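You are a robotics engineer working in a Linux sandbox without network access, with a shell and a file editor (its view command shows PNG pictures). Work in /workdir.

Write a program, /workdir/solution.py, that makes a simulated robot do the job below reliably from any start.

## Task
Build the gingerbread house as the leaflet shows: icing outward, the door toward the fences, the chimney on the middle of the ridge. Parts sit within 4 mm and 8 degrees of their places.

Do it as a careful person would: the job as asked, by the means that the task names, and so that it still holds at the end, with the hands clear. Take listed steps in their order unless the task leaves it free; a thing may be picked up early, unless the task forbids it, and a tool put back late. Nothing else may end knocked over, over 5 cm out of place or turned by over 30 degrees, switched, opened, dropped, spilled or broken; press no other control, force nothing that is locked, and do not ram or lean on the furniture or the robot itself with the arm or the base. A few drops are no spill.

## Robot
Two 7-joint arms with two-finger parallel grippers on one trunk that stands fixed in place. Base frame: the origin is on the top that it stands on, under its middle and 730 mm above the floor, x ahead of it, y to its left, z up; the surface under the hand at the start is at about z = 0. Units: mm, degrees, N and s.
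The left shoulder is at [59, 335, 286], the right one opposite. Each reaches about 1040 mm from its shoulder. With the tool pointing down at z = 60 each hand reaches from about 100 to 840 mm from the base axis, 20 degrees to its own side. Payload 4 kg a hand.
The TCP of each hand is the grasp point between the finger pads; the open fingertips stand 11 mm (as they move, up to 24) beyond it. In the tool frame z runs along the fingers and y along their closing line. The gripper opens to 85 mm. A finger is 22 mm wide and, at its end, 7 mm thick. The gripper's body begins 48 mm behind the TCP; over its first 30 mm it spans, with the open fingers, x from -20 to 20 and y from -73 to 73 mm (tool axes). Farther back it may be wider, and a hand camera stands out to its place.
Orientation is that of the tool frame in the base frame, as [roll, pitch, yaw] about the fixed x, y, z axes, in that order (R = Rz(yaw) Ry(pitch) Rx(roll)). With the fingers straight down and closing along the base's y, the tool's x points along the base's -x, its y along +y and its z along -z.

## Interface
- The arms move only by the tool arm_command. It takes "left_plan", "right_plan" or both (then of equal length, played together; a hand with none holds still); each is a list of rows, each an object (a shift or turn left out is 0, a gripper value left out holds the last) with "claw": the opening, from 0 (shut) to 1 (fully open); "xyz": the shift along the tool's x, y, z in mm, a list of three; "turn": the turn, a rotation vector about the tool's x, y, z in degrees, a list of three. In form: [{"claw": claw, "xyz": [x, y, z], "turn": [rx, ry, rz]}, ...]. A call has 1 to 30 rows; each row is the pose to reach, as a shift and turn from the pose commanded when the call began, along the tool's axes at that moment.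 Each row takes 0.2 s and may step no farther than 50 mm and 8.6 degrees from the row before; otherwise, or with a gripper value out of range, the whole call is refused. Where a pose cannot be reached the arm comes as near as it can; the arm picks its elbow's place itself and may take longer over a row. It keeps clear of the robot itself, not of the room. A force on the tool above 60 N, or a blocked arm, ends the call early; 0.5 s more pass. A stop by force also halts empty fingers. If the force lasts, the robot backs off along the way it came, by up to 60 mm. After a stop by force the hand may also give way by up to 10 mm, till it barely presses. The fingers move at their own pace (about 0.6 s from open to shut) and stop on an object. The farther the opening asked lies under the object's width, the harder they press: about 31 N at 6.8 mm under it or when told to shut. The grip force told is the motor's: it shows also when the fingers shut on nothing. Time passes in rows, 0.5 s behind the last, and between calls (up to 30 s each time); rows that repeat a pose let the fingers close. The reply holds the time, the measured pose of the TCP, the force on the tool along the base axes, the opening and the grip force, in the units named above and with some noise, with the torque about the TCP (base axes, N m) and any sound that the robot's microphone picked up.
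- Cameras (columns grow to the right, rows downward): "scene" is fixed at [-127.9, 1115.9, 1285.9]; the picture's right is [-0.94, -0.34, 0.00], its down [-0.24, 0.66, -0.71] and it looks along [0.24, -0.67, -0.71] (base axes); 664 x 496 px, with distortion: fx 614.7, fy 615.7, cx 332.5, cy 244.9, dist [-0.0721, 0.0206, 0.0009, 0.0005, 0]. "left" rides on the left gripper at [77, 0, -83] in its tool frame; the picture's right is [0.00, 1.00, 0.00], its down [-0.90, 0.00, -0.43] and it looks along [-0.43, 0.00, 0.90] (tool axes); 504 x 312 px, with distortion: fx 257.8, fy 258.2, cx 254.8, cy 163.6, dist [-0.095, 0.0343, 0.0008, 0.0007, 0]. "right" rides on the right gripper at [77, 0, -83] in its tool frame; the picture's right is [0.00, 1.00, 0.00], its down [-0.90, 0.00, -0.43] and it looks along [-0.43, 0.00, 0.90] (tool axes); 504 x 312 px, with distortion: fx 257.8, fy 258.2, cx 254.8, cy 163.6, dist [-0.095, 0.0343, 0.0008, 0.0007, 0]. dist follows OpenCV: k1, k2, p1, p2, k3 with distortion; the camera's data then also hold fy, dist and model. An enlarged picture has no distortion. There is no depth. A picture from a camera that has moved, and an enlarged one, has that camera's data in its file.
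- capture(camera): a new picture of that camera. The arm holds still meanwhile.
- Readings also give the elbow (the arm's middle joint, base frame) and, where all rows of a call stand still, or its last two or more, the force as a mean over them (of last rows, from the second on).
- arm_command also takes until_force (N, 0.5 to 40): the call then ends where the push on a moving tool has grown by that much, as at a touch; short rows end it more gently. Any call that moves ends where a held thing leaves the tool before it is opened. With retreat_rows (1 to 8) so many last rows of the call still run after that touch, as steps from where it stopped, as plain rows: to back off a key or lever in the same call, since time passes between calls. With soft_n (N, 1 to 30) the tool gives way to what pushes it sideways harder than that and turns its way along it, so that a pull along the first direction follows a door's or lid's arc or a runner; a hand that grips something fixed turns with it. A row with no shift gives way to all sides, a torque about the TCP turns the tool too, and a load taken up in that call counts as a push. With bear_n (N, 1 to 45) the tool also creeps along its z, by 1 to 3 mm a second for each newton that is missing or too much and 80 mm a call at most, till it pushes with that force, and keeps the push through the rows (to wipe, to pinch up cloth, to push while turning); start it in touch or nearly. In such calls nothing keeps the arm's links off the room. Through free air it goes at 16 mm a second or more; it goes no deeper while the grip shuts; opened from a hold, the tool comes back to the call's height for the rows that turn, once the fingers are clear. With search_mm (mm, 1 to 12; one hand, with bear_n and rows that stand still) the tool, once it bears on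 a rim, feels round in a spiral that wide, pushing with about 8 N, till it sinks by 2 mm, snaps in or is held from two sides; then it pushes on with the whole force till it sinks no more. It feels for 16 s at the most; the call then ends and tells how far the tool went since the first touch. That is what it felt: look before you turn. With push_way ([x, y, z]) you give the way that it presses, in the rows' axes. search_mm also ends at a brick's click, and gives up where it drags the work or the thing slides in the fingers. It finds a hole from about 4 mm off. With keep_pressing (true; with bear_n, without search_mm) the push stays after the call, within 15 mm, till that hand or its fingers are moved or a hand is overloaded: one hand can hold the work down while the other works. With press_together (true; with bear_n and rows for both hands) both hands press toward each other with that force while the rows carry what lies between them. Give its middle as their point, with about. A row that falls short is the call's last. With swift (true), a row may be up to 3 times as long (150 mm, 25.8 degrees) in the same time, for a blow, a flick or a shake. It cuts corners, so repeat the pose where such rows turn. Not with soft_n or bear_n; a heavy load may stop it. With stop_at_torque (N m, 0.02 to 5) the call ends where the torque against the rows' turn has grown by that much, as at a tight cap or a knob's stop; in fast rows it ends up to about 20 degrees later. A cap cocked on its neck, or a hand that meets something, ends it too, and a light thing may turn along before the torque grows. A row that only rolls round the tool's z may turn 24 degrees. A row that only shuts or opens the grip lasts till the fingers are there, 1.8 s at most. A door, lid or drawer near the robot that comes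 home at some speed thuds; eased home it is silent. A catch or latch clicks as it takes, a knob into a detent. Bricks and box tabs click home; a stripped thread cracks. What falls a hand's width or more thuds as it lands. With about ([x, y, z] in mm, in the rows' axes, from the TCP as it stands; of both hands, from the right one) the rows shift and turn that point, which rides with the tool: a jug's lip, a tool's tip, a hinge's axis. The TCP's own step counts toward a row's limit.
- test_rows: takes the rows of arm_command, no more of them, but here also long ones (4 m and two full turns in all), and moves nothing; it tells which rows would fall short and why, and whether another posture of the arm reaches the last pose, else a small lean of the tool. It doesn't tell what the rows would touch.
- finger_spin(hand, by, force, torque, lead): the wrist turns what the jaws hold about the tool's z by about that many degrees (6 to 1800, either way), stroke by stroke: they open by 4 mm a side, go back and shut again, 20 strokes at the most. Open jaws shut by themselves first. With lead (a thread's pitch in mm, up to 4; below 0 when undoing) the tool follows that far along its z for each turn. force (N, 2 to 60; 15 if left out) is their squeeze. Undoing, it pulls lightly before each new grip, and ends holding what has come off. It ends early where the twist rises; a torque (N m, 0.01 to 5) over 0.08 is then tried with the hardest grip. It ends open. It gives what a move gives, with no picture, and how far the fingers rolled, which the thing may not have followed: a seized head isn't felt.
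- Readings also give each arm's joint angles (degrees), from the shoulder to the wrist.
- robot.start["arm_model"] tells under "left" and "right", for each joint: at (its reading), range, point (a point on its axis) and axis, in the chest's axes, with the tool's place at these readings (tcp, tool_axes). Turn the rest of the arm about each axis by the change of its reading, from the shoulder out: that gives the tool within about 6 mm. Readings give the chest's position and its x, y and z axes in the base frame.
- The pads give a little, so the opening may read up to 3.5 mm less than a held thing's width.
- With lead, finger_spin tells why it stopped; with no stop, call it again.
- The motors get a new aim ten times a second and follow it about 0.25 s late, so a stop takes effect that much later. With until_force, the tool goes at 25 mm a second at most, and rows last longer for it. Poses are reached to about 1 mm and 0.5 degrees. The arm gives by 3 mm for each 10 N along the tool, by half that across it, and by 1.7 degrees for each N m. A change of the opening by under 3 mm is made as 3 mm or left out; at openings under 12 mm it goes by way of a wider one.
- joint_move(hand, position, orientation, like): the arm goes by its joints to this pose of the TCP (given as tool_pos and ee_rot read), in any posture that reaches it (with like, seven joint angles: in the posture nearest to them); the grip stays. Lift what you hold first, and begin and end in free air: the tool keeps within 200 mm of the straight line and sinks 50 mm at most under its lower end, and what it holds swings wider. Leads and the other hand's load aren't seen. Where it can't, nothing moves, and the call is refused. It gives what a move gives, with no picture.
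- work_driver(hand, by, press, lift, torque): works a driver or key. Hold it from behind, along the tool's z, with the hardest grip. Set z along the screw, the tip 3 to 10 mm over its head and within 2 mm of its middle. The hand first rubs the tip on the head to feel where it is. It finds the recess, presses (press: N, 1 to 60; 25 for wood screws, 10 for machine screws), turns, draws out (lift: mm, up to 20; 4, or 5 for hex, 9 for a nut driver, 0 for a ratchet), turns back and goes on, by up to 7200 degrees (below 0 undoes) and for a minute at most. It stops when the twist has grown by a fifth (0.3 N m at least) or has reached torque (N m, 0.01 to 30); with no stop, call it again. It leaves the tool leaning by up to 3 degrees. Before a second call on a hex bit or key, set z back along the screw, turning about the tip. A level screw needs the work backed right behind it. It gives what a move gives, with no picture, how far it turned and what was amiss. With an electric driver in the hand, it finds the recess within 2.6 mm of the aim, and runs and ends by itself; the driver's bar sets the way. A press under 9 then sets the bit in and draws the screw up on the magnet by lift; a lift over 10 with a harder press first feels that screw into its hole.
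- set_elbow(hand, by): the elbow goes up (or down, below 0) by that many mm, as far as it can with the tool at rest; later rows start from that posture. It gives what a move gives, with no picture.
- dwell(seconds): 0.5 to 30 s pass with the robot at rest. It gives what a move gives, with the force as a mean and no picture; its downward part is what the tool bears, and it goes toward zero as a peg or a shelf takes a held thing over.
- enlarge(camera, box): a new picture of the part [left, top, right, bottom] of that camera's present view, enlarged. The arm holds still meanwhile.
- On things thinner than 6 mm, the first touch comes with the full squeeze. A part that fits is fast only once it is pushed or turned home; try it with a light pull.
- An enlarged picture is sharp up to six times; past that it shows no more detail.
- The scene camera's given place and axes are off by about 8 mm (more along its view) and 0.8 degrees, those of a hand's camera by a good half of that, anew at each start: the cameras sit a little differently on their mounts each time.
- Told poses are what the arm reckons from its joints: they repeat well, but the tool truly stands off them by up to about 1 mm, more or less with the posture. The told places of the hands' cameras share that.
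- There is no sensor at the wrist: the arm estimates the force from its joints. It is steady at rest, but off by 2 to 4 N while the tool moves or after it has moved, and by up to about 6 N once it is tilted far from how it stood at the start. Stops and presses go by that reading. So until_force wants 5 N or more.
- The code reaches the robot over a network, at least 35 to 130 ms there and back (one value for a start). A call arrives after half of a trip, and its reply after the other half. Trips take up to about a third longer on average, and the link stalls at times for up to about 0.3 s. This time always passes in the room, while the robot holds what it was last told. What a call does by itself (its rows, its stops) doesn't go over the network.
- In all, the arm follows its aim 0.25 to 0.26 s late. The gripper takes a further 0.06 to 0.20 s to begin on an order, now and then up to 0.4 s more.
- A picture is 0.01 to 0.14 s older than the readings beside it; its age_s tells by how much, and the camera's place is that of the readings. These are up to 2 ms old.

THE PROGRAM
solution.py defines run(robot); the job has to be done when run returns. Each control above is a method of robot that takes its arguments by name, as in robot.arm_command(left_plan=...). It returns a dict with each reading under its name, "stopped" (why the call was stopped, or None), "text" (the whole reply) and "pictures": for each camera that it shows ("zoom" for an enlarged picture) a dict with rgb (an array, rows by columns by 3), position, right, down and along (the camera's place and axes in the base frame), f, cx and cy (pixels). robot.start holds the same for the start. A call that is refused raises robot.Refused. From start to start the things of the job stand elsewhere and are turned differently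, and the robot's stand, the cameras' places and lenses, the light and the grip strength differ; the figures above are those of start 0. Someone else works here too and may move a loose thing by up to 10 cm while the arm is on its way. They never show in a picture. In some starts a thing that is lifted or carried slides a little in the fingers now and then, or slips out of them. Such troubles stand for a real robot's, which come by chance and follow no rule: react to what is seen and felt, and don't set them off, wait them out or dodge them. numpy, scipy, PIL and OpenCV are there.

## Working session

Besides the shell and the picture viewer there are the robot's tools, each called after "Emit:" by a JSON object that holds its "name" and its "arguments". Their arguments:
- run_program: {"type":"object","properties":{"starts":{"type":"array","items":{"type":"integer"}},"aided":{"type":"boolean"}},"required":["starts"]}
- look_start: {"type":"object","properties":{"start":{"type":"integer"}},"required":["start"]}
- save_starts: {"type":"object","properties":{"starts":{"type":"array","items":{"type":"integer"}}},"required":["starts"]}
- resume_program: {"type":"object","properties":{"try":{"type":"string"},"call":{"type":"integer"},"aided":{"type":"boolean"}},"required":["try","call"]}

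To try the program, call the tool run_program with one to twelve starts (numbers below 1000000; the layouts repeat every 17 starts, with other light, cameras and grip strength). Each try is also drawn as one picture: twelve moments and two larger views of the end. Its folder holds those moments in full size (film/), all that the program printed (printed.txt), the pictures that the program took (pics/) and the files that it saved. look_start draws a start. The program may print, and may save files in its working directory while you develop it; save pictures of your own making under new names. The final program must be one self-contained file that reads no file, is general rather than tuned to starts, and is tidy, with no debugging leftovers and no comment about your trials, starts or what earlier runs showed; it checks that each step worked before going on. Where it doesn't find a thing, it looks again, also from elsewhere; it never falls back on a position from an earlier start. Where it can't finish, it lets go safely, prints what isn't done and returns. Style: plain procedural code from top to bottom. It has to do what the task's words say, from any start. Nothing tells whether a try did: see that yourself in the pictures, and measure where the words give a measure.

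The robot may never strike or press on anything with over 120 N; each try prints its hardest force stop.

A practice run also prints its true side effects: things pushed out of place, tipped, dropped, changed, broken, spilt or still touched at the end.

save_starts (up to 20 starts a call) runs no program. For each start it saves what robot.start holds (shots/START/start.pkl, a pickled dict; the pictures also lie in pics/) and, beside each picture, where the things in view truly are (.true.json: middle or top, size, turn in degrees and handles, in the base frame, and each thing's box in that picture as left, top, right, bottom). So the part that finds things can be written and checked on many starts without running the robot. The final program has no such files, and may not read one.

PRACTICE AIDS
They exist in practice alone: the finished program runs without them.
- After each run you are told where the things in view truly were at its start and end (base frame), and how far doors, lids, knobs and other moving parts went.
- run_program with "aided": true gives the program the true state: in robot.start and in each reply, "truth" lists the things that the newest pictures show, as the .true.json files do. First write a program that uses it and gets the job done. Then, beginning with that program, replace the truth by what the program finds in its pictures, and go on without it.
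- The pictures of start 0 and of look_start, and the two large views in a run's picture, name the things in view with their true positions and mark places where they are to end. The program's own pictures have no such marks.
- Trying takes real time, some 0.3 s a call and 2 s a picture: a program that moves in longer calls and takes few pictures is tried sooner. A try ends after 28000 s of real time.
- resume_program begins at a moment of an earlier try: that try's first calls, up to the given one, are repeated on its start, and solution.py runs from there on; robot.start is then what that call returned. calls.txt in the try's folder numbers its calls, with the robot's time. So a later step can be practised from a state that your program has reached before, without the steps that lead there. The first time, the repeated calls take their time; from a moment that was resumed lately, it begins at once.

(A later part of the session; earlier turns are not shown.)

```bash
cd /workdir/dev; ls; cat mk.sh; wc -l *.py; cat g_build.py
```

```text
a_head.py
b2.py
b3.py
b4.py
b5.py
b6.py
b7.py
b_model.py
base.py
bench.py
c1.py
c2.py
c3.py
c4.py
c_see.py
d_arm.py
e1.py
e2.py
e3.py
e4.py
e5.py
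e6.py
e7.py
e_move.py
f1.py
f_find.py
g_build.py
g_build_v1.txt
k.py
mk.sh
mo.py
mock.py
mont.py
rect.py
rep.py
seg.py
show.py
t.py
thick.py
tr.py
v1.py
v2.py
vis.py
x0.py
x1.py
x2.py
x3.py
z_drop.py
z_log.py
#!/bin/sh
# mk.sh [extra files]: builds solution.py
cd /workdir/dev && cat a_head.py b_model.py c_see.py d_arm.py e_move.py f_find.py g_build.py "$@" > ../solution.py && python3 -m py_compile ../solution.py && wc -l ../solution.py
    74 a_head.py
     9 b2.py
    13 b3.py
    17 b4.py
    14 b5.py
    12 b6.py
    10 b7.py
   202 b_model.py
    57 base.py
    29 bench.py
    22 c1.py
    50 c2.py
    11 c3.py
    28 c4.py
   341 c_see.py
    95 d_arm.py
    14 e1.py
    36 e2.py
    35 e3.py
   119 e4.py
    64 e5.py
    61 e6.py
    27 e7.py
   225 e_move.py
    18 f1.py
   270 f_find.py
   473 g_build.py
    49 k.py
    85 mo.py
    83 mock.py
    15 mont.py
    24 rect.py
    13 rep.py
    26 seg.py
     2 show.py
   101 t.py
    21 thick.py
    15 tr.py
    10 v1.py
    15 v2.py
    31 vis.py
     8 x0.py
    21 x1.py
    16 x2.py
    27 x3.py
    28 z_drop.py
   113 z_log.py
  3029 total


# ---------------------------------------------------------------- grips and ways

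def grips(point, yaws, leans, depth, width, cost=0., top=np.eye(4)):
    """Grips from a piece's top whose fingertips end `depth` beyond a point; at yaw 0 they close along its y."""
    return [dict(pose=shift(*point) @ top @ turn(z=yaw) @ turn(y=180 + lean) @ shift(z=depth - fingertip(width)),
                 width=width, cost=cost + abs(lean) / 20) for yaw in yaws for lean in leans]


def face_grips(z, depth, asides=(0,)):
    """Grips on the faces of a standing plate, so far to the side of its middle."""
    return [g for y in asides for g in grips((0, y, z), FACES, (*SLIGHT, 8, -8), depth, 7, abs(y) / 8)]


def edge_grips(y, z, yaw, width):
    """Grips on the edges of a plate that lies on either face."""
    return [g for side, mirror, lean in product((1, -1), (1, -1) if y else [1], (0, 15, -15))
            for g in grips((-2 * side, y * mirror, z), (yaw * mirror * side, yaw * mirror * side + 180), [lean],
                           -abs(lean) / 7, width, 3, turn(y=90 * side))]


def chimney_grips(z, leans, depth, cost):
    """Grips on either pair of the chimney's sides; from above they meet its cap, which is wider."""
    cap = 2.5 * (z > 20)
    return grips((0, 0, z), FACES, leans, depth, 26 + cap, cost) + grips((0, 0, z), ENDS, leans, depth, 32 + cap, cost + .5)


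FACES, ENDS, ROUND = (90, 270), (0, 180), range(0, 360, 30)
SLIGHT, ABOVE, ASIDE = (0, 15, -15, 30, -30), (0, 20, -20, 45, -45), (60, -60, 75, -75, 90, -90)
BELOW = (*range(90, 160, 10), 180, *range(-150, -80, 10))
GABLE = face_grips(103, 19)
GRIPS = {
    'door gable': GABLE,
    'window gable': GABLE,
    'wall': face_grips(52, 19, (0, 14, -14)) + edge_grips(25, 36.5, 90, 73),
    'roof': grips((0, 0, 16), ROUND, [0], 6.5, 21) + grips((0, 0, 17), ROUND, [20, -20], 3.5, 21, 4),
    'chimney': (chimney_grips(31, ABOVE, 10, 0) + chimney_grips(39, ABOVE, 6, 2) + chimney_grips(31, ASIDE, 4, 0)
                + chimney_grips(31, ASIDE, -3, 2) + chimney_grips(14, BELOW, 3, 0) + chimney_grips(14, BELOW, -5, 2)
                + [g for x in (90, -90) for g in grips((0, 0, 23.5), ENDS, SLIGHT + ABOVE[3:], -2, 47, 2, turn(x=x))]),
    'fir': face_grips(60, 19) + edge_grips(0, 4, 0, 18),
    'lamp': grips((0, 0, 67.3), ROUND, (0, -20, -45), 12, 17) + grips((0, 0, 30), ROUND, (90, -90), 3.5, 9.5),
    'fence': face_grips(32, 11, (0, 7, -7, 12, -12, 20, -20)) + edge_grips(22, 20, 90, 40) + edge_grips(0, 14, 0, 70),
}

# The last poses on the way into place, as shifts and turns from it. A wall goes down between the gables at a slant.
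SLOT = [(0, 0, 18, 0, 0, 0), (0, 0, 0, 0, 0, 0)]
WAYS = {'wall': [(0, 0, 20, 0, 0, 25), *SLOT], 'roof': [(-2.5, 0, 4, 0, 0, 0), (-.5, 0, .4, 0, 0, 0)],
        'chimney': [(0, 0, 7, 0, 0, 0), (0, 0, .5, 0, 0, 0)]}
# For plates, candy and blocks: the width up to which a row holds, the force that is enough, and the mm to try.
SQUEEZES = [(10, 2, (.8, 1, 1, 1.2, 1.4, 1.7, 2.2, 3)), (22, 5, (3, 3.5, 4, 5, 6)), (85, 3, (2.3, 2.9, 3.5, 4.2, 5, 6))]
ATTEMPTS = 8
NUDGES = [(0, 0), (1, 0), (-1, 0), (0, 1.1), (0, -1.1), (1.8, .8), (-1.8, -.8)]


def goal_of(piece):
    return S['base'] @ piece['goal']


def way_in(piece):
    return [goal_of(piece) @ step_of(d) for d in WAYS.get(piece['kind'], SLOT)]


def taking(hand, piece, grip):
    """The room for taking a piece with a grip, and the tool's poses before, at and after that."""
    at, solids, wide = piece['T'] @ grip['pose'], standing(piece), hand_balls(min(grip['width'] + 16, 85))
    if room_along(hand, [at], wide, solids) < 0:
        return -99., None
    up = piece['T'][:3, 2] if upright(piece['kind'], piece['T']) else UP
    before = stand_off(hand, at, -at[:3, 2], wide, standing())
    after = before is not None and stand_off(hand, at, up, loaded(grip['width'], piece['kind'], inv(grip['pose'])), solids)
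    if before is None or after is None:
        return -99., None
    room = min(room_along(hand, [before, at], wide, solids), room_along(hand, [at, after], hand_balls(grip['width']), solids))
    return room, [before, at, after]


def setting(hand, piece, way, in_hand, width):
    """The room for setting a held piece down along a way, and the tool's poses over it, on it and after it."""
    kind, solids, wide = piece['kind'], standing(piece), hand_balls(min(width + 12, 85))
    poses = [T @ inv(in_hand) for T in way]
    hover = stand_off(hand, poses[0], UP, loaded(width, kind, in_hand), solids)
    away = stand_off(hand, poses[-1], -poses[-1][:3, 2], wide, solids + solids_of(kind, way[-1]))
    if hover is None or away is None:
        return -99., None
    room = min(room_along(hand, [hover, *poses], hand_balls(width), solids), room_along(hand, [poses[-1], away], wide, solids))
    return room, [hover, *poses, away]


def roomiest(options, room_of):
    """Of options that begin with a cost, the one whose room is worth most (8 mm are enough) less its cost."""
    best, score = None, -np.inf
    for option in sorted(options, key=lambda o: o[0]):
        if 8 - option[0] <= score:
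            break
        room = room_of(*option[1:])
        worth = np.interp(room, [.5, 4, 8], [-8, 4, 8]) - option[0]
        if room > .5 and worth > score:
            best, score = option[1:], worth
    return best


def best_way_round(hand, piece, way, in_hand, width):
    """Of the like ways round in which a held piece may be set down, the best as a pose in the hand; or None."""
    now, options = np.array(S['reading'][hand + '_joint angles']), []
    for same in MODELS[piece['kind']]['same']:
        q = joints_for(hand, way[-1] @ inv(in_hand @ same))
        options += [(np.abs(q - now).max() / 150, in_hand @ same)] if q is not None else []
    best = roomiest(options, lambda held: setting(hand, piece, way, held, width)[0])
    return best and best[0]


def swept(T, opening, back):
    return np.vstack([moved_balls(T @ shift(z=-d), hand_balls(min(opening, 85))) for d in np.arange(0, back + 1, 6)])


def meeting(hand, piece, in_hand, width):
    """A grip with which the other hand can take a held piece over and set it down, and where that can be; or None."""
    other, kind, solids, options = OTHER[hand], piece['kind'], standing(piece), []
    holding, leaving = swept(inv(in_hand), width, 0), swept(inv(in_hand), width + 12, 48)
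    for grip in GRIPS[kind]:
        gap = min(ball_gap(holding, swept(grip['pose'], grip['width'] + 12, 48)).min(),
                  ball_gap(leaving, swept(grip['pose'], grip['width'], 0)).min())
        options += [(grip['cost'] - min(gap, 12) / 2, grip)] if gap > 3 else []
    spots = S['dice'].uniform([-130, -240, 70], [60, 240, 280], (3000, 3))
    poses = [S['base'] @ shift(*spot) @ turn(*turned) @ shift(*-MODELS[kind]['mid'])
             for spot, turned in zip(spots, Rotation.random(len(spots), S['dice']).as_rotvec(degrees=True))]
    poses = [(T, q) for T in poses for q in [forward(hand, T @ inv(in_hand))] if q is not None]
    for _, grip in sorted(options, key=lambda o: o[0]):
        if best_way_round(other, piece, way_in(piece), inv(grip['pose']), grip['width']) is None:
            continue
        both = [(T, q, r) for T, q in poses for r in [forward(other, T @ grip['pose'])] if r is not None]
        for T, q, r in sorted(both, key=lambda b: b[0][2, 3] / 2 + np.abs(b[1][4:]).sum() / 3 + np.abs(b[2][4:]).sum() / 3):
            giver, taker = T @ inv(in_hand), T @ grip['pose']
            rooms = (room_along(hand, [giver, giver @ shift(z=-60)], loaded(width, kind, in_hand), solids),
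                     room_along(other, [taker, taker @ shift(z=-60)], hand_balls(85), solids),
                     ball_gap(arm_at(hand, q, hand_balls(width)[-8:]), arm_at(other, r, hand_balls(width)[-8:])).min())
            if min(rooms) > 25:
                return grip, T
    return None


def choose_grip(piece):
    """The hand and grip that take a piece to its place, or else to where the other hand can take it over; or None."""
    firsts, options = [], []
    for hand, grip in product(SIDE, GRIPS[piece['kind']]):
        q = joints_for(hand, piece['T'] @ grip['pose'])
        if q is None:
            continue
        cost = grip['cost'] + (hand != nearer_hand(piece['T'][:3, 3]))
        firsts.append((cost + max(q[1], 30) / 20 + abs(q[6]) / 150, hand, grip))
        for same in MODELS[piece['kind']]['same']:
            r = joints_for(hand, goal_of(piece) @ same @ grip['pose'])
            if r is not None:
                options.append((cost + np.abs(q - r).max() / 150 + max(q[1], r[1], 30) / 20, hand, grip, inv(same @ grip['pose'])))

    def direct(hand, grip, in_hand):
        room = taking(hand, piece, grip)[0]
        return room if room < .5 else min(room, setting(hand, piece, way_in(piece), in_hand, grip['width'])[0])

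    def handed_over(hand, grip):
        room = taking(hand, piece, grip)[0]
        return room if room > .5 and meeting(hand, piece, inv(grip['pose']), grip['width']) else -99.

    best = roomiest(options, direct) or roomiest(firsts, handed_over)
    return best and best[:2]


# ---------------------------------------------------------------- handling

def squeeze(hand, width):
    """Grips just hard enough to carry a piece, since gingerbread dents. Tells whether the fingers met it."""
    enough, unders = next(row[1:] for row in SQUEEZES if width < row[0])
    for i, under in enumerate(unders):
        jaws(hand, width - under)
        force = S['reading'][hand + '_grasp_force']
        if force > enough and (force < 15 or i > 1):
            return S['reading'][hand + '_opening'] < width + 3
        jaws(hand, width + 8)
    return False


def hold(hand, piece, width):
    piece.update({'in hand': inv(tool(hand)) @ piece['T'], 'width': width, 'opening': S['reading'][hand + '_opening']})
    S['held'][hand] = piece


def let_go(hand, width):
    S['held'].pop(hand, None)
    jaws(hand, width + 4)
    jaws(hand, width + 12)


def still_there(hand, piece, views):
    """Sees from where the hand is that a loose piece has not been moved, and refines its pose."""
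    kind, T, solids = piece['kind'], piece['T'], standing(piece)
    view = close_up(hand, kind, T)
    seen, share, count = fit(kind, T, [view], solids, (2, 2, 2, 2, 2, 2), (4, 2.5, 1.5))
    gone = agreement(kind, T, [view], solids, share) < .25 or np.linalg.norm(middle(kind, seen) - middle(kind, T)) > 5
    if gone and count > 15 and not upright(kind, T):
        return False
    views.append(view)
    piece['T'] = fit(kind, T, views, solids, (3, 3, 3, 3, 3, 3), (2.5, 1.5, 1.5))[0]
    return True


def close_in(hand, at):
    """Moves the open fingers onto the line of a grip and then along it. Tells whether they got there."""
    glide(hand, at @ shift(z=apart(at, S['aim'][hand])[2]))
    return glide(hand, at, 4, True) or np.linalg.norm(apart(at, tool(hand))[:3]) < 2.5


def pick(piece):
    """Finds a piece, takes it and lifts it clear. Gives the hand that holds it."""
    views = locate(piece)
    choice = choose_grip(piece)
    if not choice:
        raise Hitch('there is no room to take it')
    hand, grip = choice
    before, at, after = taking(hand, piece, grip)[1]
    jaws(hand, grip['width'] + 16)
    claim(hand, [before, at, after], riding_on(hand))
    travel(hand, before)
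    if not still_there(hand, piece, views):
        raise Hitch('it has been moved')
    if not (close_in(hand, piece['T'] @ grip['pose']) and still_there(hand, piece, views) and squeeze(hand, grip['width'])):
        jaws(hand, grip['width'] + 16)
        glide(hand, before)
        raise Hitch('the fingers missed it')
    hold(hand, piece, grip['width'])
    piece['taken from'] = piece['T']
    glide(hand, shift(*after[:3, 3] - at[:3, 3]) @ S['aim'][hand], 6)
    return hand


def watch(piece):
    """Views of a piece from both hands, tied to the base."""
    return [anchored(close_up(hand, piece['kind'], piece['T']), standing()) for hand in SIDE]


def measure_held(hand, piece):
    """Measures how a piece sits in the fingers; it may have slid or swung in them, and it is squashed a little."""
    T, squash = tool(hand), np.diag([1, 1 - .005 * S['reading'][hand + '_grasp_force'], 1, 1])
    pads, roll = T @ shift(z=12), 6 if piece['kind'] == 'lamp' else 1.5
    slips = [(slide, swing) for swing in (0, 9, -9, 20, -20, 35, -35) for slide in (0, 8, 16)]
    starts = [shift(z=-slide) @ pads @ turn(y=swing) @ shift(z=-12) @ squash @ piece['in hand'] for slide, swing in slips]
    seen, sure = best_fit(piece['kind'], starts, watch(piece), standing(piece), (4, 1, 5, roll, 8, roll), pads)
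    if sure < .35:
        raise Hitch('it cannot be made out in the fingers')
    piece['in hand'] = step_of(apart(T @ squash, seen))
    piece['T'] = T @ piece['in hand']


def present(hand, piece, poses, watched):
    """Carries a piece to the first of some poses of the tool, brings the other camera up, and measures the piece."""
    claim(hand, poses, riding_on(hand))
    travel(hand, poses[0])
    jaws(OTHER[hand], 85)
    hiding = np.vstack([STAND, arm_at(hand, joints_for(hand, watched), hand_balls(piece['width']))])
    look_at(OTHER[hand], piece['kind'], watched @ piece['in hand'], standing(piece), [eye_of(hand, watched)[:3, 3]], hiding)
    measure_held(hand, piece)


def hand_over(hand, piece):
    """Passes a piece to the other hand, which can set it down. Gives that hand."""
    other, found = OTHER[hand], meeting(hand, piece, piece['in hand'], piece['width'])
    if not found:
        raise Hitch('there is no way to set it down')
    grip, offered = found[0], found[1] @ inv(piece['in hand'])
    present(hand, piece, [offered], offered)
    S['claimed'][hand] = []
    before = piece['T'] @ grip['pose'] @ shift(z=-60)
    jaws(other, grip['width'] + 12)
    travel(other, before)
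    measure_held(hand, piece)
    if not (close_in(other, piece['T'] @ grip['pose']) and squeeze(other, grip['width'])):
        jaws(other, grip['width'] + 12)
        glide(other, before)
        raise Hitch('the other hand missed it')
    let_go(hand, piece['width'])
    hold(other, piece, grip['width'])
    glide(hand, S['aim'][hand] @ shift(z=-60), 6)
    measure_held(other, piece)
    return other


def line_up(hand, piece, target, slack):
    """Brings a held piece to a pose by sight, if it can to within slack (mm across, mm along, degrees)."""
    for _ in range(3):
        T = target @ inv(piece['in hand'])
        if np.linalg.norm(apart(target, piece['T'])[3:]) < .5:
            T = shift(*tool(hand)[:3, 3] - S['aim'][hand][:3, 3] + target[:3, 3] - piece['T'][:3, 3]) @ S['aim'][hand]
        free = glide(hand, T, 4, True)
        measure_held(hand, piece)
        d = apart(target, piece['T'])
        misses = np.array([np.linalg.norm(d[:2]), abs(d[2]), np.linalg.norm(d[3:])]) - slack
        if misses.max() < 0 or not free:
            break
    return misses.max() < 1.5


def sink(hand, piece, above, goal):
    """Lowers a piece that is lined up above its goal, into a slot in two goes. Tells whether it got down."""
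    out = unit(above[:3, 3] - goal[:3, 3])

    def height():
        return (piece['T'][:3, 3] - goal[:3, 3]) @ out

    for level in (9.5, 0) if height() > 14 else [0]:
        glide(hand, along_way(S['aim'][hand], out, level - height()), 2, True)
        measure_held(hand, piece)
        if height() > level + 2:
            return False
    return True


def place(hand, piece, way):
    """Carries a piece over the start of a way and sets it down along that, while the other hand's camera watches."""
    in_hand = best_way_round(hand, piece, way, piece['in hand'], piece['width'])
    if in_hand is None:
        raise Hitch('there is no room to set it down')
    piece['in hand'], piece['T'] = in_hand, tool(hand) @ in_hand
    poses = setting(hand, piece, way, in_hand, piece['width'])[1]
    present(hand, piece, poses, poses[-3])
    room, poses = setting(hand, piece, way, piece['in hand'], piece['width'])
    if room < -1:
        raise Hitch('it has turned too far in the fingers')
    way_back = [poses[0]]
    glide(hand, poses[0])
    for T in way[:-2]:
        if not line_up(hand, piece, T, (1.5, 3, 2)):
            break
        way_back.append(S['aim'][hand])
    else:
        for nudge in NUDGES:
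            if not line_up(hand, piece, way[-2] @ shift(*nudge), (.7, 1.2, .9)):
                break
            above = S['aim'][hand]
            if sink(hand, piece, *way[-2:]):
                let_go(hand, piece['width'])
                glide(hand, S['aim'][hand] @ shift(z=apart(*poses[-2:])[2]), 6)
                return
            glide(hand, above, 4)
            measure_held(hand, piece)
    for T in way_back[::-1]:
        glide(hand, T, 4)
    raise Hitch('it does not go in')


def put_back(hand, piece):
    """Lets go of a piece where it was taken from, or else on what lies under it."""
    try:
        place(hand, piece, [shift(z=height) @ piece['taken from'] for height in (18, .5)])
    except Hitch:
        start, drop = S['aim'][hand], 0
        while room_along(hand, [shift(z=-drop - 2) @ start], riding_on(hand), standing(piece)) > 0:
            drop += 2
        glide(hand, shift(z=-drop) @ start, 6, True)
        let_go(hand, piece['width'])
        glide(hand, S['aim'][hand] @ shift(z=-50), 6)


def off_place(piece):
    """How far a piece is from its place, in mm and degrees."""
    kind, goal = piece['kind'], goal_of(piece)
    turned = min(np.linalg.norm(apart(goal @ same, piece['T'])[3:]) for same in MODELS[kind]['same'])
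    return (np.linalg.norm(middle(kind, goal) - middle(kind, piece['T'])),
            angle(goal[:3, 2], piece['T'][:3, 2]) if kind == 'lamp' else turned)


def sits_right(piece, views, spare):
    """Measures a piece that has been set down, which may have tipped since, and judges it with mm to spare."""
    starts = [piece['T'] @ turn(x, y) for x, y in ((0, 0), (0, 10), (0, -10), (10, 0), (-10, 0))]
    piece['T'], sure = best_fit(piece['kind'], starts, views, standing(piece), (3, 3, 3, 8, 8, 4))
    distance, turned = off_place(piece)
    return sure > .35 and distance < 4 - spare and turned < 8 - 2 * spare


# ---------------------------------------------------------------- the job

def make_pieces():
    """The pieces in the leaflet's order, with their places on the base."""
    sides = (('left', 1), ('right', -1))
    rows = [('door gable', 'door gable', shift(-15.1, 0, -14)),
            ('window gable', 'window gable', shift(85, 0, -14) @ turn(z=180))]
    rows += [(name + ' wall', 'wall', shift(35, 56.5 * s, -14) @ turn(z=-90 * s)) for name, s in sides]
    rows += [(name + ' roof', 'roof', shift(35, 35.6 * s, 84) @ turn(x=-40 * s) @ turn(z=90 * s)) for name, s in sides]
    rows += [('chimney', 'chimney', shift(35, 0, 112.5))]
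    rows += [(name + ' fir', 'fir', shift(-50, 98 * s, -14)) for name, s in sides]
    rows += [('lamp', 'lamp', shift(-53, 40, -14))]
    rows += [(name + ' fence', 'fence', shift(-87, 55 * s, -14)) for name, s in sides]
    return [{'name': name, 'kind': kind, 'goal': goal, 'T': None, 'last seen': goal, 'done': False} for name, kind, goal in rows]


def begin(robot):
    S.clear()
    S.update(robot=robot, reading=robot.start, pieces=make_pieces(), fixed=[], held={}, dice=np.random.default_rng(1))
    S['aim'] = {hand: tool(hand) for hand in SIDE}
    S['jaws'] = {hand: 85 for hand in SIDE}
    S['claimed'] = {hand: [] for hand in SIDE}
    S['mount'] = {hand: np.zeros(6) for hand in SIDE}
    S['balance'] = {hand: np.ones(3, np.float32) for hand in SIDE}
    S['eye'] = {hand: inv(tool(hand)) @ make_view(robot.start['pictures'][hand], hand, STAND)['told'] for hand in SIDE}


def get_bearings():
    S['base'] = find_base()
    S['fixed'] = solids_of('base', S['base'])
    S['unseen'] = True
    S['bases'], views = {}, []
    for hand in ('right', 'left'):
        park(OTHER[hand])
        S['bases'][hand] = calibrate_camera(hand)
        views += survey(hand)
    S['base'] = between(*S['bases'].values(), .5)
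    S['fixed'] = solids_of('base', S['base'])
    S['unseen'] = False
    take_stock(views)


def fit_in(piece):
    """Brings a piece to its place, trying again from wherever it is when a step fails."""
    for attempt in range(ATTEMPTS):
        try:
            hand = next(iter(S['held']), None) or pick(piece)
            if best_way_round(hand, piece, way_in(piece), piece['in hand'], piece['width']) is None:
                hand = hand_over(hand, piece)
            place(hand, piece, way_in(piece))
            piece['done'] = sits_right(piece, watch(piece), 1.7 if attempt < 2 else 1)
        except Hitch as hitch:
            print('%s: %s' % (piece['name'], hitch))
        S['claimed'] = {hand: [] for hand in SIDE}
        if piece['done']:
            return
    raise Hitch('giving up at the ' + piece['name'])


def inspect():
    """Looks at the house from all round; pieces that no longer sit right count as not done."""
    views, centre = [], put(S['base'], [0, 0, 50])
    for hand in SIDE:
        park(OTHER[hand])
        jaws(hand, 85)
        for around, rise in ((-35, 45), (-115, 35)):
            look_along(hand, centre, around * SIDE[hand], rise, 340)
            views.append(anchored(snap(hand, centre, 125), standing()))
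    for piece in S['pieces']:
        piece['done'] = piece['done'] and sits_right(piece, views, .7)


def run(robot):
    begin(robot)
    try:
        get_bearings()
        for stage in (S['pieces'][:4], S['pieces']):
            for _ in range(3):
                for piece in stage:
                    if not piece['done']:
                        fit_in(piece)
                inspect()
                if all(piece['done'] for piece in stage):
                    break
    except Hitch as hitch:
        print(hitch)
    try:
        for hand, piece in list(S['held'].items()):
            put_back(hand, piece)
        for hand in SIDE if 'base' in S else []:
            park(hand)
    except Hitch as hitch:
        print(hitch)
    undone = [p['name'] for p in S['pieces'] if not p['done']]
    print('Not done: ' + ', '.join(undone) if undone else 'The house is built.')
```

```bash
cd /workdir/dev; cat a_head.py e_move.py
```

```text
"""Builds the gingerbread house.

Every piece has a small 3D model. The hand cameras are calibrated on the slotted base, the models are searched for
and fitted in their pictures, and each piece is picked, checked in the hand, set in its place and checked again.
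Poses are 4 x 4 matrices in the robot's base frame; lengths are in mm and angles in degrees.
"""
from heapq import heappop, heappush
from itertools import islice, product

import cv2
import numpy as np
from scipy.ndimage import gaussian_filter1d
from scipy.spatial.distance import cdist
from scipy.spatial.transform import Rotation

SIDE = {'left': 1, 'right': -1}
OTHER = {'left': 'right', 'right': 'left'}
UP = np.array([0., 0, 1])
BOARD = 12.
FLOORS = (3, BOARD + 3, BOARD + 22)
S = {}


class Hitch(Exception):
    """A step did not work out."""


# ---------------------------------------------------------------- poses

def shift(x=0., y=0., z=0.):
    T = np.eye(4)
    T[:3, 3] = x, y, z
    return T


def turn(x=0., y=0., z=0.):
    T = np.eye(4)
    T[:3, :3] = cv2.Rodrigues(np.radians([x, y, z]))[0]
    return T


def inv(T):
    return np.linalg.inv(T)


def put(T, points):
    return np.asarray(points, float) @ T[:3, :3].T + T[:3, 3]


def unit(v):
    return v / np.maximum(np.linalg.norm(v, axis=-1, keepdims=True), 1e-9)


def step_of(d):
    return shift(*d[:3]) @ turn(*d[3:])


def apart(A, B):
    """The shift and turn that lead from A to B, in the axes of A."""
    D = inv(A) @ B
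    return np.r_[D[:3, 3], Rotation.from_matrix(D[:3, :3]).as_rotvec(degrees=True)]


def between(A, B, s):
    return A @ step_of(apart(A, B) * s)


def along_way(T, way, distance):
    return shift(*way * distance) @ T


def angle(a, b):
    return np.degrees(np.arccos(np.clip(unit(a) @ unit(b), -1, 1)))



# ---------------------------------------------------------------- room to move

def standing(but=None):
    """The solids of the base, the racks and the pieces whose places are known."""
    return S['fixed'] + [s for p in S['pieces'] if p['T'] is not None and p is not but for s in solids_of(p['kind'], p['T'])]


def room_gap(balls):
    """How far balls stay from the table, the board and the bounds of the work space around the base."""
    x, y, _ = put(inv(S['base']), balls[:, :3]).T
    z = balls[:, 2]
    board = np.max([np.abs(x - 25) - 150, np.abs(y) - 400, z - BOARD], 0)
    sides = np.minimum(np.interp(x, [0, 80, 160, 260], [660, 590, 520, 480]) - y, y + 620)
    dresser = np.max([12 - x, 458 - y, z - 212], 0)
    leaflet = np.maximum((160 + .72 * z - x) / 1.232, np.maximum(z - 330, np.abs(y - 70) - 250))
    behind = np.maximum(205 - x, z - 120)
    return np.min([z - 130 * S['unseen'], board, sides, dresser, leaflet, behind, 430 - x], 0) - balls[:, 3]


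def ball_gap(balls, others):
    return (cdist(balls[:, :3], others[:, :3]) - others[:, 3]).min(1) - balls[:, 3]


def solid_gap(balls, solids):
    gap = np.full(len(balls), 50.)
    for s, T in solids:
        p = (balls[:, :3] - T[:3, 3]) @ T[:3, :3]
        near = np.flatnonzero(np.maximum(s['box'][0] - p, p - s['box'][1]).max(1) - balls[:, 3] < gap)
        if len(near):
            gap[near] = np.minimum(gap[near], slab_gap(s, p[near]) - balls[near, 3])
    return gap


def arm_at(hand, q, riding):
    T, elbow = pose_of(hand, q)
    return np.vstack([moved_balls(T, riding), link_balls(hand, T, elbow)])


def gaps(hand, postures, riding, solids, robot=STAND):
    """The least room that an arm has in each posture, with balls riding on its tool."""
    balls = np.vstack([arm_at(hand, q, riding) for q in postures])
    gap = np.min([room_gap(balls), solid_gap(balls, solids), ball_gap(balls, robot)], 0)
    return gap.reshape(len(postures), -1).min(1)


def postures_along(hand, poses):
    """Postures along the straight lines through some poses, or None where the arm cannot follow them."""
    postures = [joints_for(hand, poses[0])]
    for A, B in zip(poses, poses[1:]):
        d = apart(A, B)
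        postures += [joints_for(hand, A @ step_of(d * s)) for s in np.linspace(0, 1, int(np.abs(d).max() / 6) + 2)[1:]]
    if all(q is not None for q in postures) and np.abs(np.diff(postures, axis=0)).max(initial=0) < 25:
        return postures


def room_along(hand, poses, riding, solids):
    """The least room along the straight lines through some poses; a joint near its limit counts as little room."""
    postures = postures_along(hand, poses)
    return min(gaps(hand, postures, riding, solids).min(), 2 * leeway(np.array(postures)) - 2) if postures else -99.


def stand_off(hand, T, way, riding, solids):
    """The nearest pose along a way from T in which the arm has room all round, or None."""
    for distance in range(24, 190, 12):
        q = joints_for(hand, along_way(T, way, distance))
        if q is None:
            return None
        if gaps(hand, [q], riding, solids)[0] > 18:
            return along_way(T, way, distance)


def loaded(opening, kind, in_hand):
    return np.vstack([hand_balls(opening), moved_balls(in_hand, MODELS[kind]['skin'])])


def riding_on(hand):
    piece, opening = S['held'].get(hand), S['reading'][hand + '_opening']
    return loaded(opening, piece['kind'], piece['in hand']) if piece else hand_balls(opening)


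def rest_of_robot(hand):
    """Balls for the stand, the other arm with its load, and the room which that arm is about to need."""
    other = OTHER[hand]
    return np.vstack([STAND, arm_balls(other), moved_balls(tool(other), riding_on(other)), *S['claimed'][other]])


def raised(hand, q, height):
    """A posture with the tool lifted to a height: straight up where the arm can do that, else from the shoulder."""
    T = pose_of(hand, q)[0]
    if T[2, 3] > height - 15:
        return q
    straight = joints_for(hand, shift(z=height - T[2, 3]) @ T)
    if straight is not None and np.abs(straight - q).max() < 90:
        return straight
    while pose_of(hand, q)[0][2, 3] < height and q[1] > LIMITS[0, 1] + 5:
        q = q - [0, 3, 0, 0, 0, 0, 0]
    return q


def route(hand, T, effort=300):
    """Postures that lead to a pose by a short, low way with room to spare, or None."""
    start, end = np.array(S['reading'][hand + '_joint angles']), joints_for(hand, T)
    if end is None:
        return None
    scene = riding_on(hand), standing(S['held'].get(hand)), rest_of_robot(hand)
    first, last = gaps(hand, [start, end], *scene)
    if last < 2:
        return None

    def clear(a, b):
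        path = np.linspace(a, b, int(np.abs(b - a).max() / 2.5) + 2)
        need = np.minimum(*(min(gap / 2, gap - 3) + np.abs(path - q).max(1) / 2 for gap, q in ((first, start), (last, end))))
        return all((gaps(hand, path[i::4], *scene) > np.minimum(need[i::4], 25)).all() for i in range(min(4, len(path))))

    if clear(start, end):
        return legs([start, end])
    lifts = np.array([raised(hand, q, height) for q in (start, end) for height in range(120, 540, 50)])
    around = np.vstack([lifts, lifts, (lifts + lifts[::-1]) / 2, np.tile([*PARKS[0], end[6]], (12, 1))])
    detours = np.clip(S['dice'].normal(around, [20, 12, 0, 15, 30, 25, 30]), *LIMITS)
    vias = np.unique(np.vstack([lifts, detours]), axis=0)
    stops = np.vstack([start, end, vias[gaps(hand, vias, *scene) > 20]])
    toll = [0, 0] + [10 + pose_of(hand, q)[0][2, 3] / 10 for q in stops[2:]]
    length = cdist(stops, stops, 'chebyshev') + cdist(stops, stops, 'cityblock') / 10
    queue, reached = [(0., 0., [0])], set()
    while queue and effort:
        _, cost, way = heappop(queue)
        if way[-1] not in reached:
            effort -= 1
            if len(way) == 1 or clear(*stops[way[-2:]]):
                if way[-1] == 1:
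                    return legs(stops[way])
                reached.add(way[-1])
                for i, more in enumerate(cost + length[way[-1]] + toll):
                    heappush(queue, (more + 1.5 * length[i, 1], more, way + [i]))


def legs(stops):
    return [q for a, b in zip(stops, stops[1:]) for q in np.linspace(a, b, int(np.abs(b - a).max() / 100) + 2)[1:]]


# ---------------------------------------------------------------- moving

def act(control, **arguments):
    """Calls a control, takes in the readings, and sees that nothing has left the fingers. Tells why it stopped."""
    try:
        reading = S['reading'] = getattr(S['robot'], control)(**arguments)
    except S['robot'].Refused as refusal:
        raise Hitch(str(refusal))
    for hand, piece in list(S['held'].items()):
        piece['T'] = tool(hand) @ piece['in hand']
        slack = reading[hand + '_grasp_force'] < 1 and reading[hand + '_opening'] < piece['opening'] - .2
        if slack or 'left the tool' in (reading['stopped'] or ''):
            del S['held'][hand]
            piece['last seen'], piece['T'], S['aim'] = piece['T'], None, {h: tool(h) for h in SIDE}
            raise Hitch('it slipped out of the fingers')
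    return reading['stopped']


def jaws(hand, opening):
    if S['jaws'][hand] != min(opening, 85):
        S['jaws'][hand] = min(opening, 85)
        act('arm_command', **{hand + '_plan': [{'claw': S['jaws'][hand] / 85}] * 2})


def glide(hand, T, pace=12., feel=False):
    """Goes straight to a pose, in rows of `pace` mm; with feel it stops at a touch. Tells whether it got there."""
    start = S['aim'][hand]
    d = apart(start, T)
    length = np.linalg.norm(d[:3])
    n = min(int(max(length / pace, np.linalg.norm(d[3:]) / 4)) + 1, 30)
    rows = [{'xyz': list(d[:3] * s), 'turn': list(d[3:] * s)} for s in np.linspace(0, 1, n + 1)[1:]]
    stopped = act('arm_command', **{hand + '_plan': rows}, **({'until_force': 7} if feel else {}))
    if not stopped:
        S['aim'][hand] = T
    elif "on the row's line" in stopped and length > 1:
        S['aim'][hand] = between(start, T, np.clip(apart(start, tool(hand))[:3] @ d[:3] / length ** 2, 0, 1))
    else:
        S['aim'][hand] = tool(hand)
    return not stopped


def follow(hand, stops):
    for q in stops:
        T = pose_of(hand, q)[0]
        stopped = act('joint_move', hand=hand, position=list(T[:3, 3]), like=list(q),
                      orientation=list(Rotation.from_matrix(T[:3, :3]).as_euler('xyz', degrees=True)))
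        S['aim'][hand] = T
        if stopped or np.abs(apart(T, tool(hand))).max() > 5:
            S['aim'][hand] = tool(hand)
            raise Hitch('the arm was stopped on its way')


def park(hand, posture=PARKS[0]):
    """Takes a hand up and out of the other one's way, the other one first where that is in its way."""
    S['claimed'][OTHER[hand]] = []
    for mover in (hand, OTHER[hand], hand):
        T = pose_of(mover, [*posture, np.clip(S['reading'][mover + '_joint angles'][6], -150, 150)])[0]
        stops = [] if np.abs(apart(T, tool(mover))).max() < 15 else route(mover, T)
        if stops is not None:
            follow(mover, stops)
            if mover == hand:
                return
    raise Hitch('no way to clear the %s hand' % hand)


def travel(hand, T):
    stops = route(hand, T)
    for posture in PARKS:
        if not stops and OTHER[hand] not in S['held']:
            park(OTHER[hand], posture)
            stops = route(hand, T)
    if not stops:
        raise Hitch('no free way for the %s hand' % hand)
    follow(hand, stops)


def claim(hand, poses, riding):
    """Keeps the other arm out of the room that this one needs at these poses."""
    room = np.vstack([arm_at(hand, joints_for(hand, T), riding) for T in poses])
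    for posture in PARKS:
        if ball_gap(room, arm_balls(OTHER[hand])).min() < 30:
            park(OTHER[hand], posture)
    S['claimed'][hand] = [room]
```

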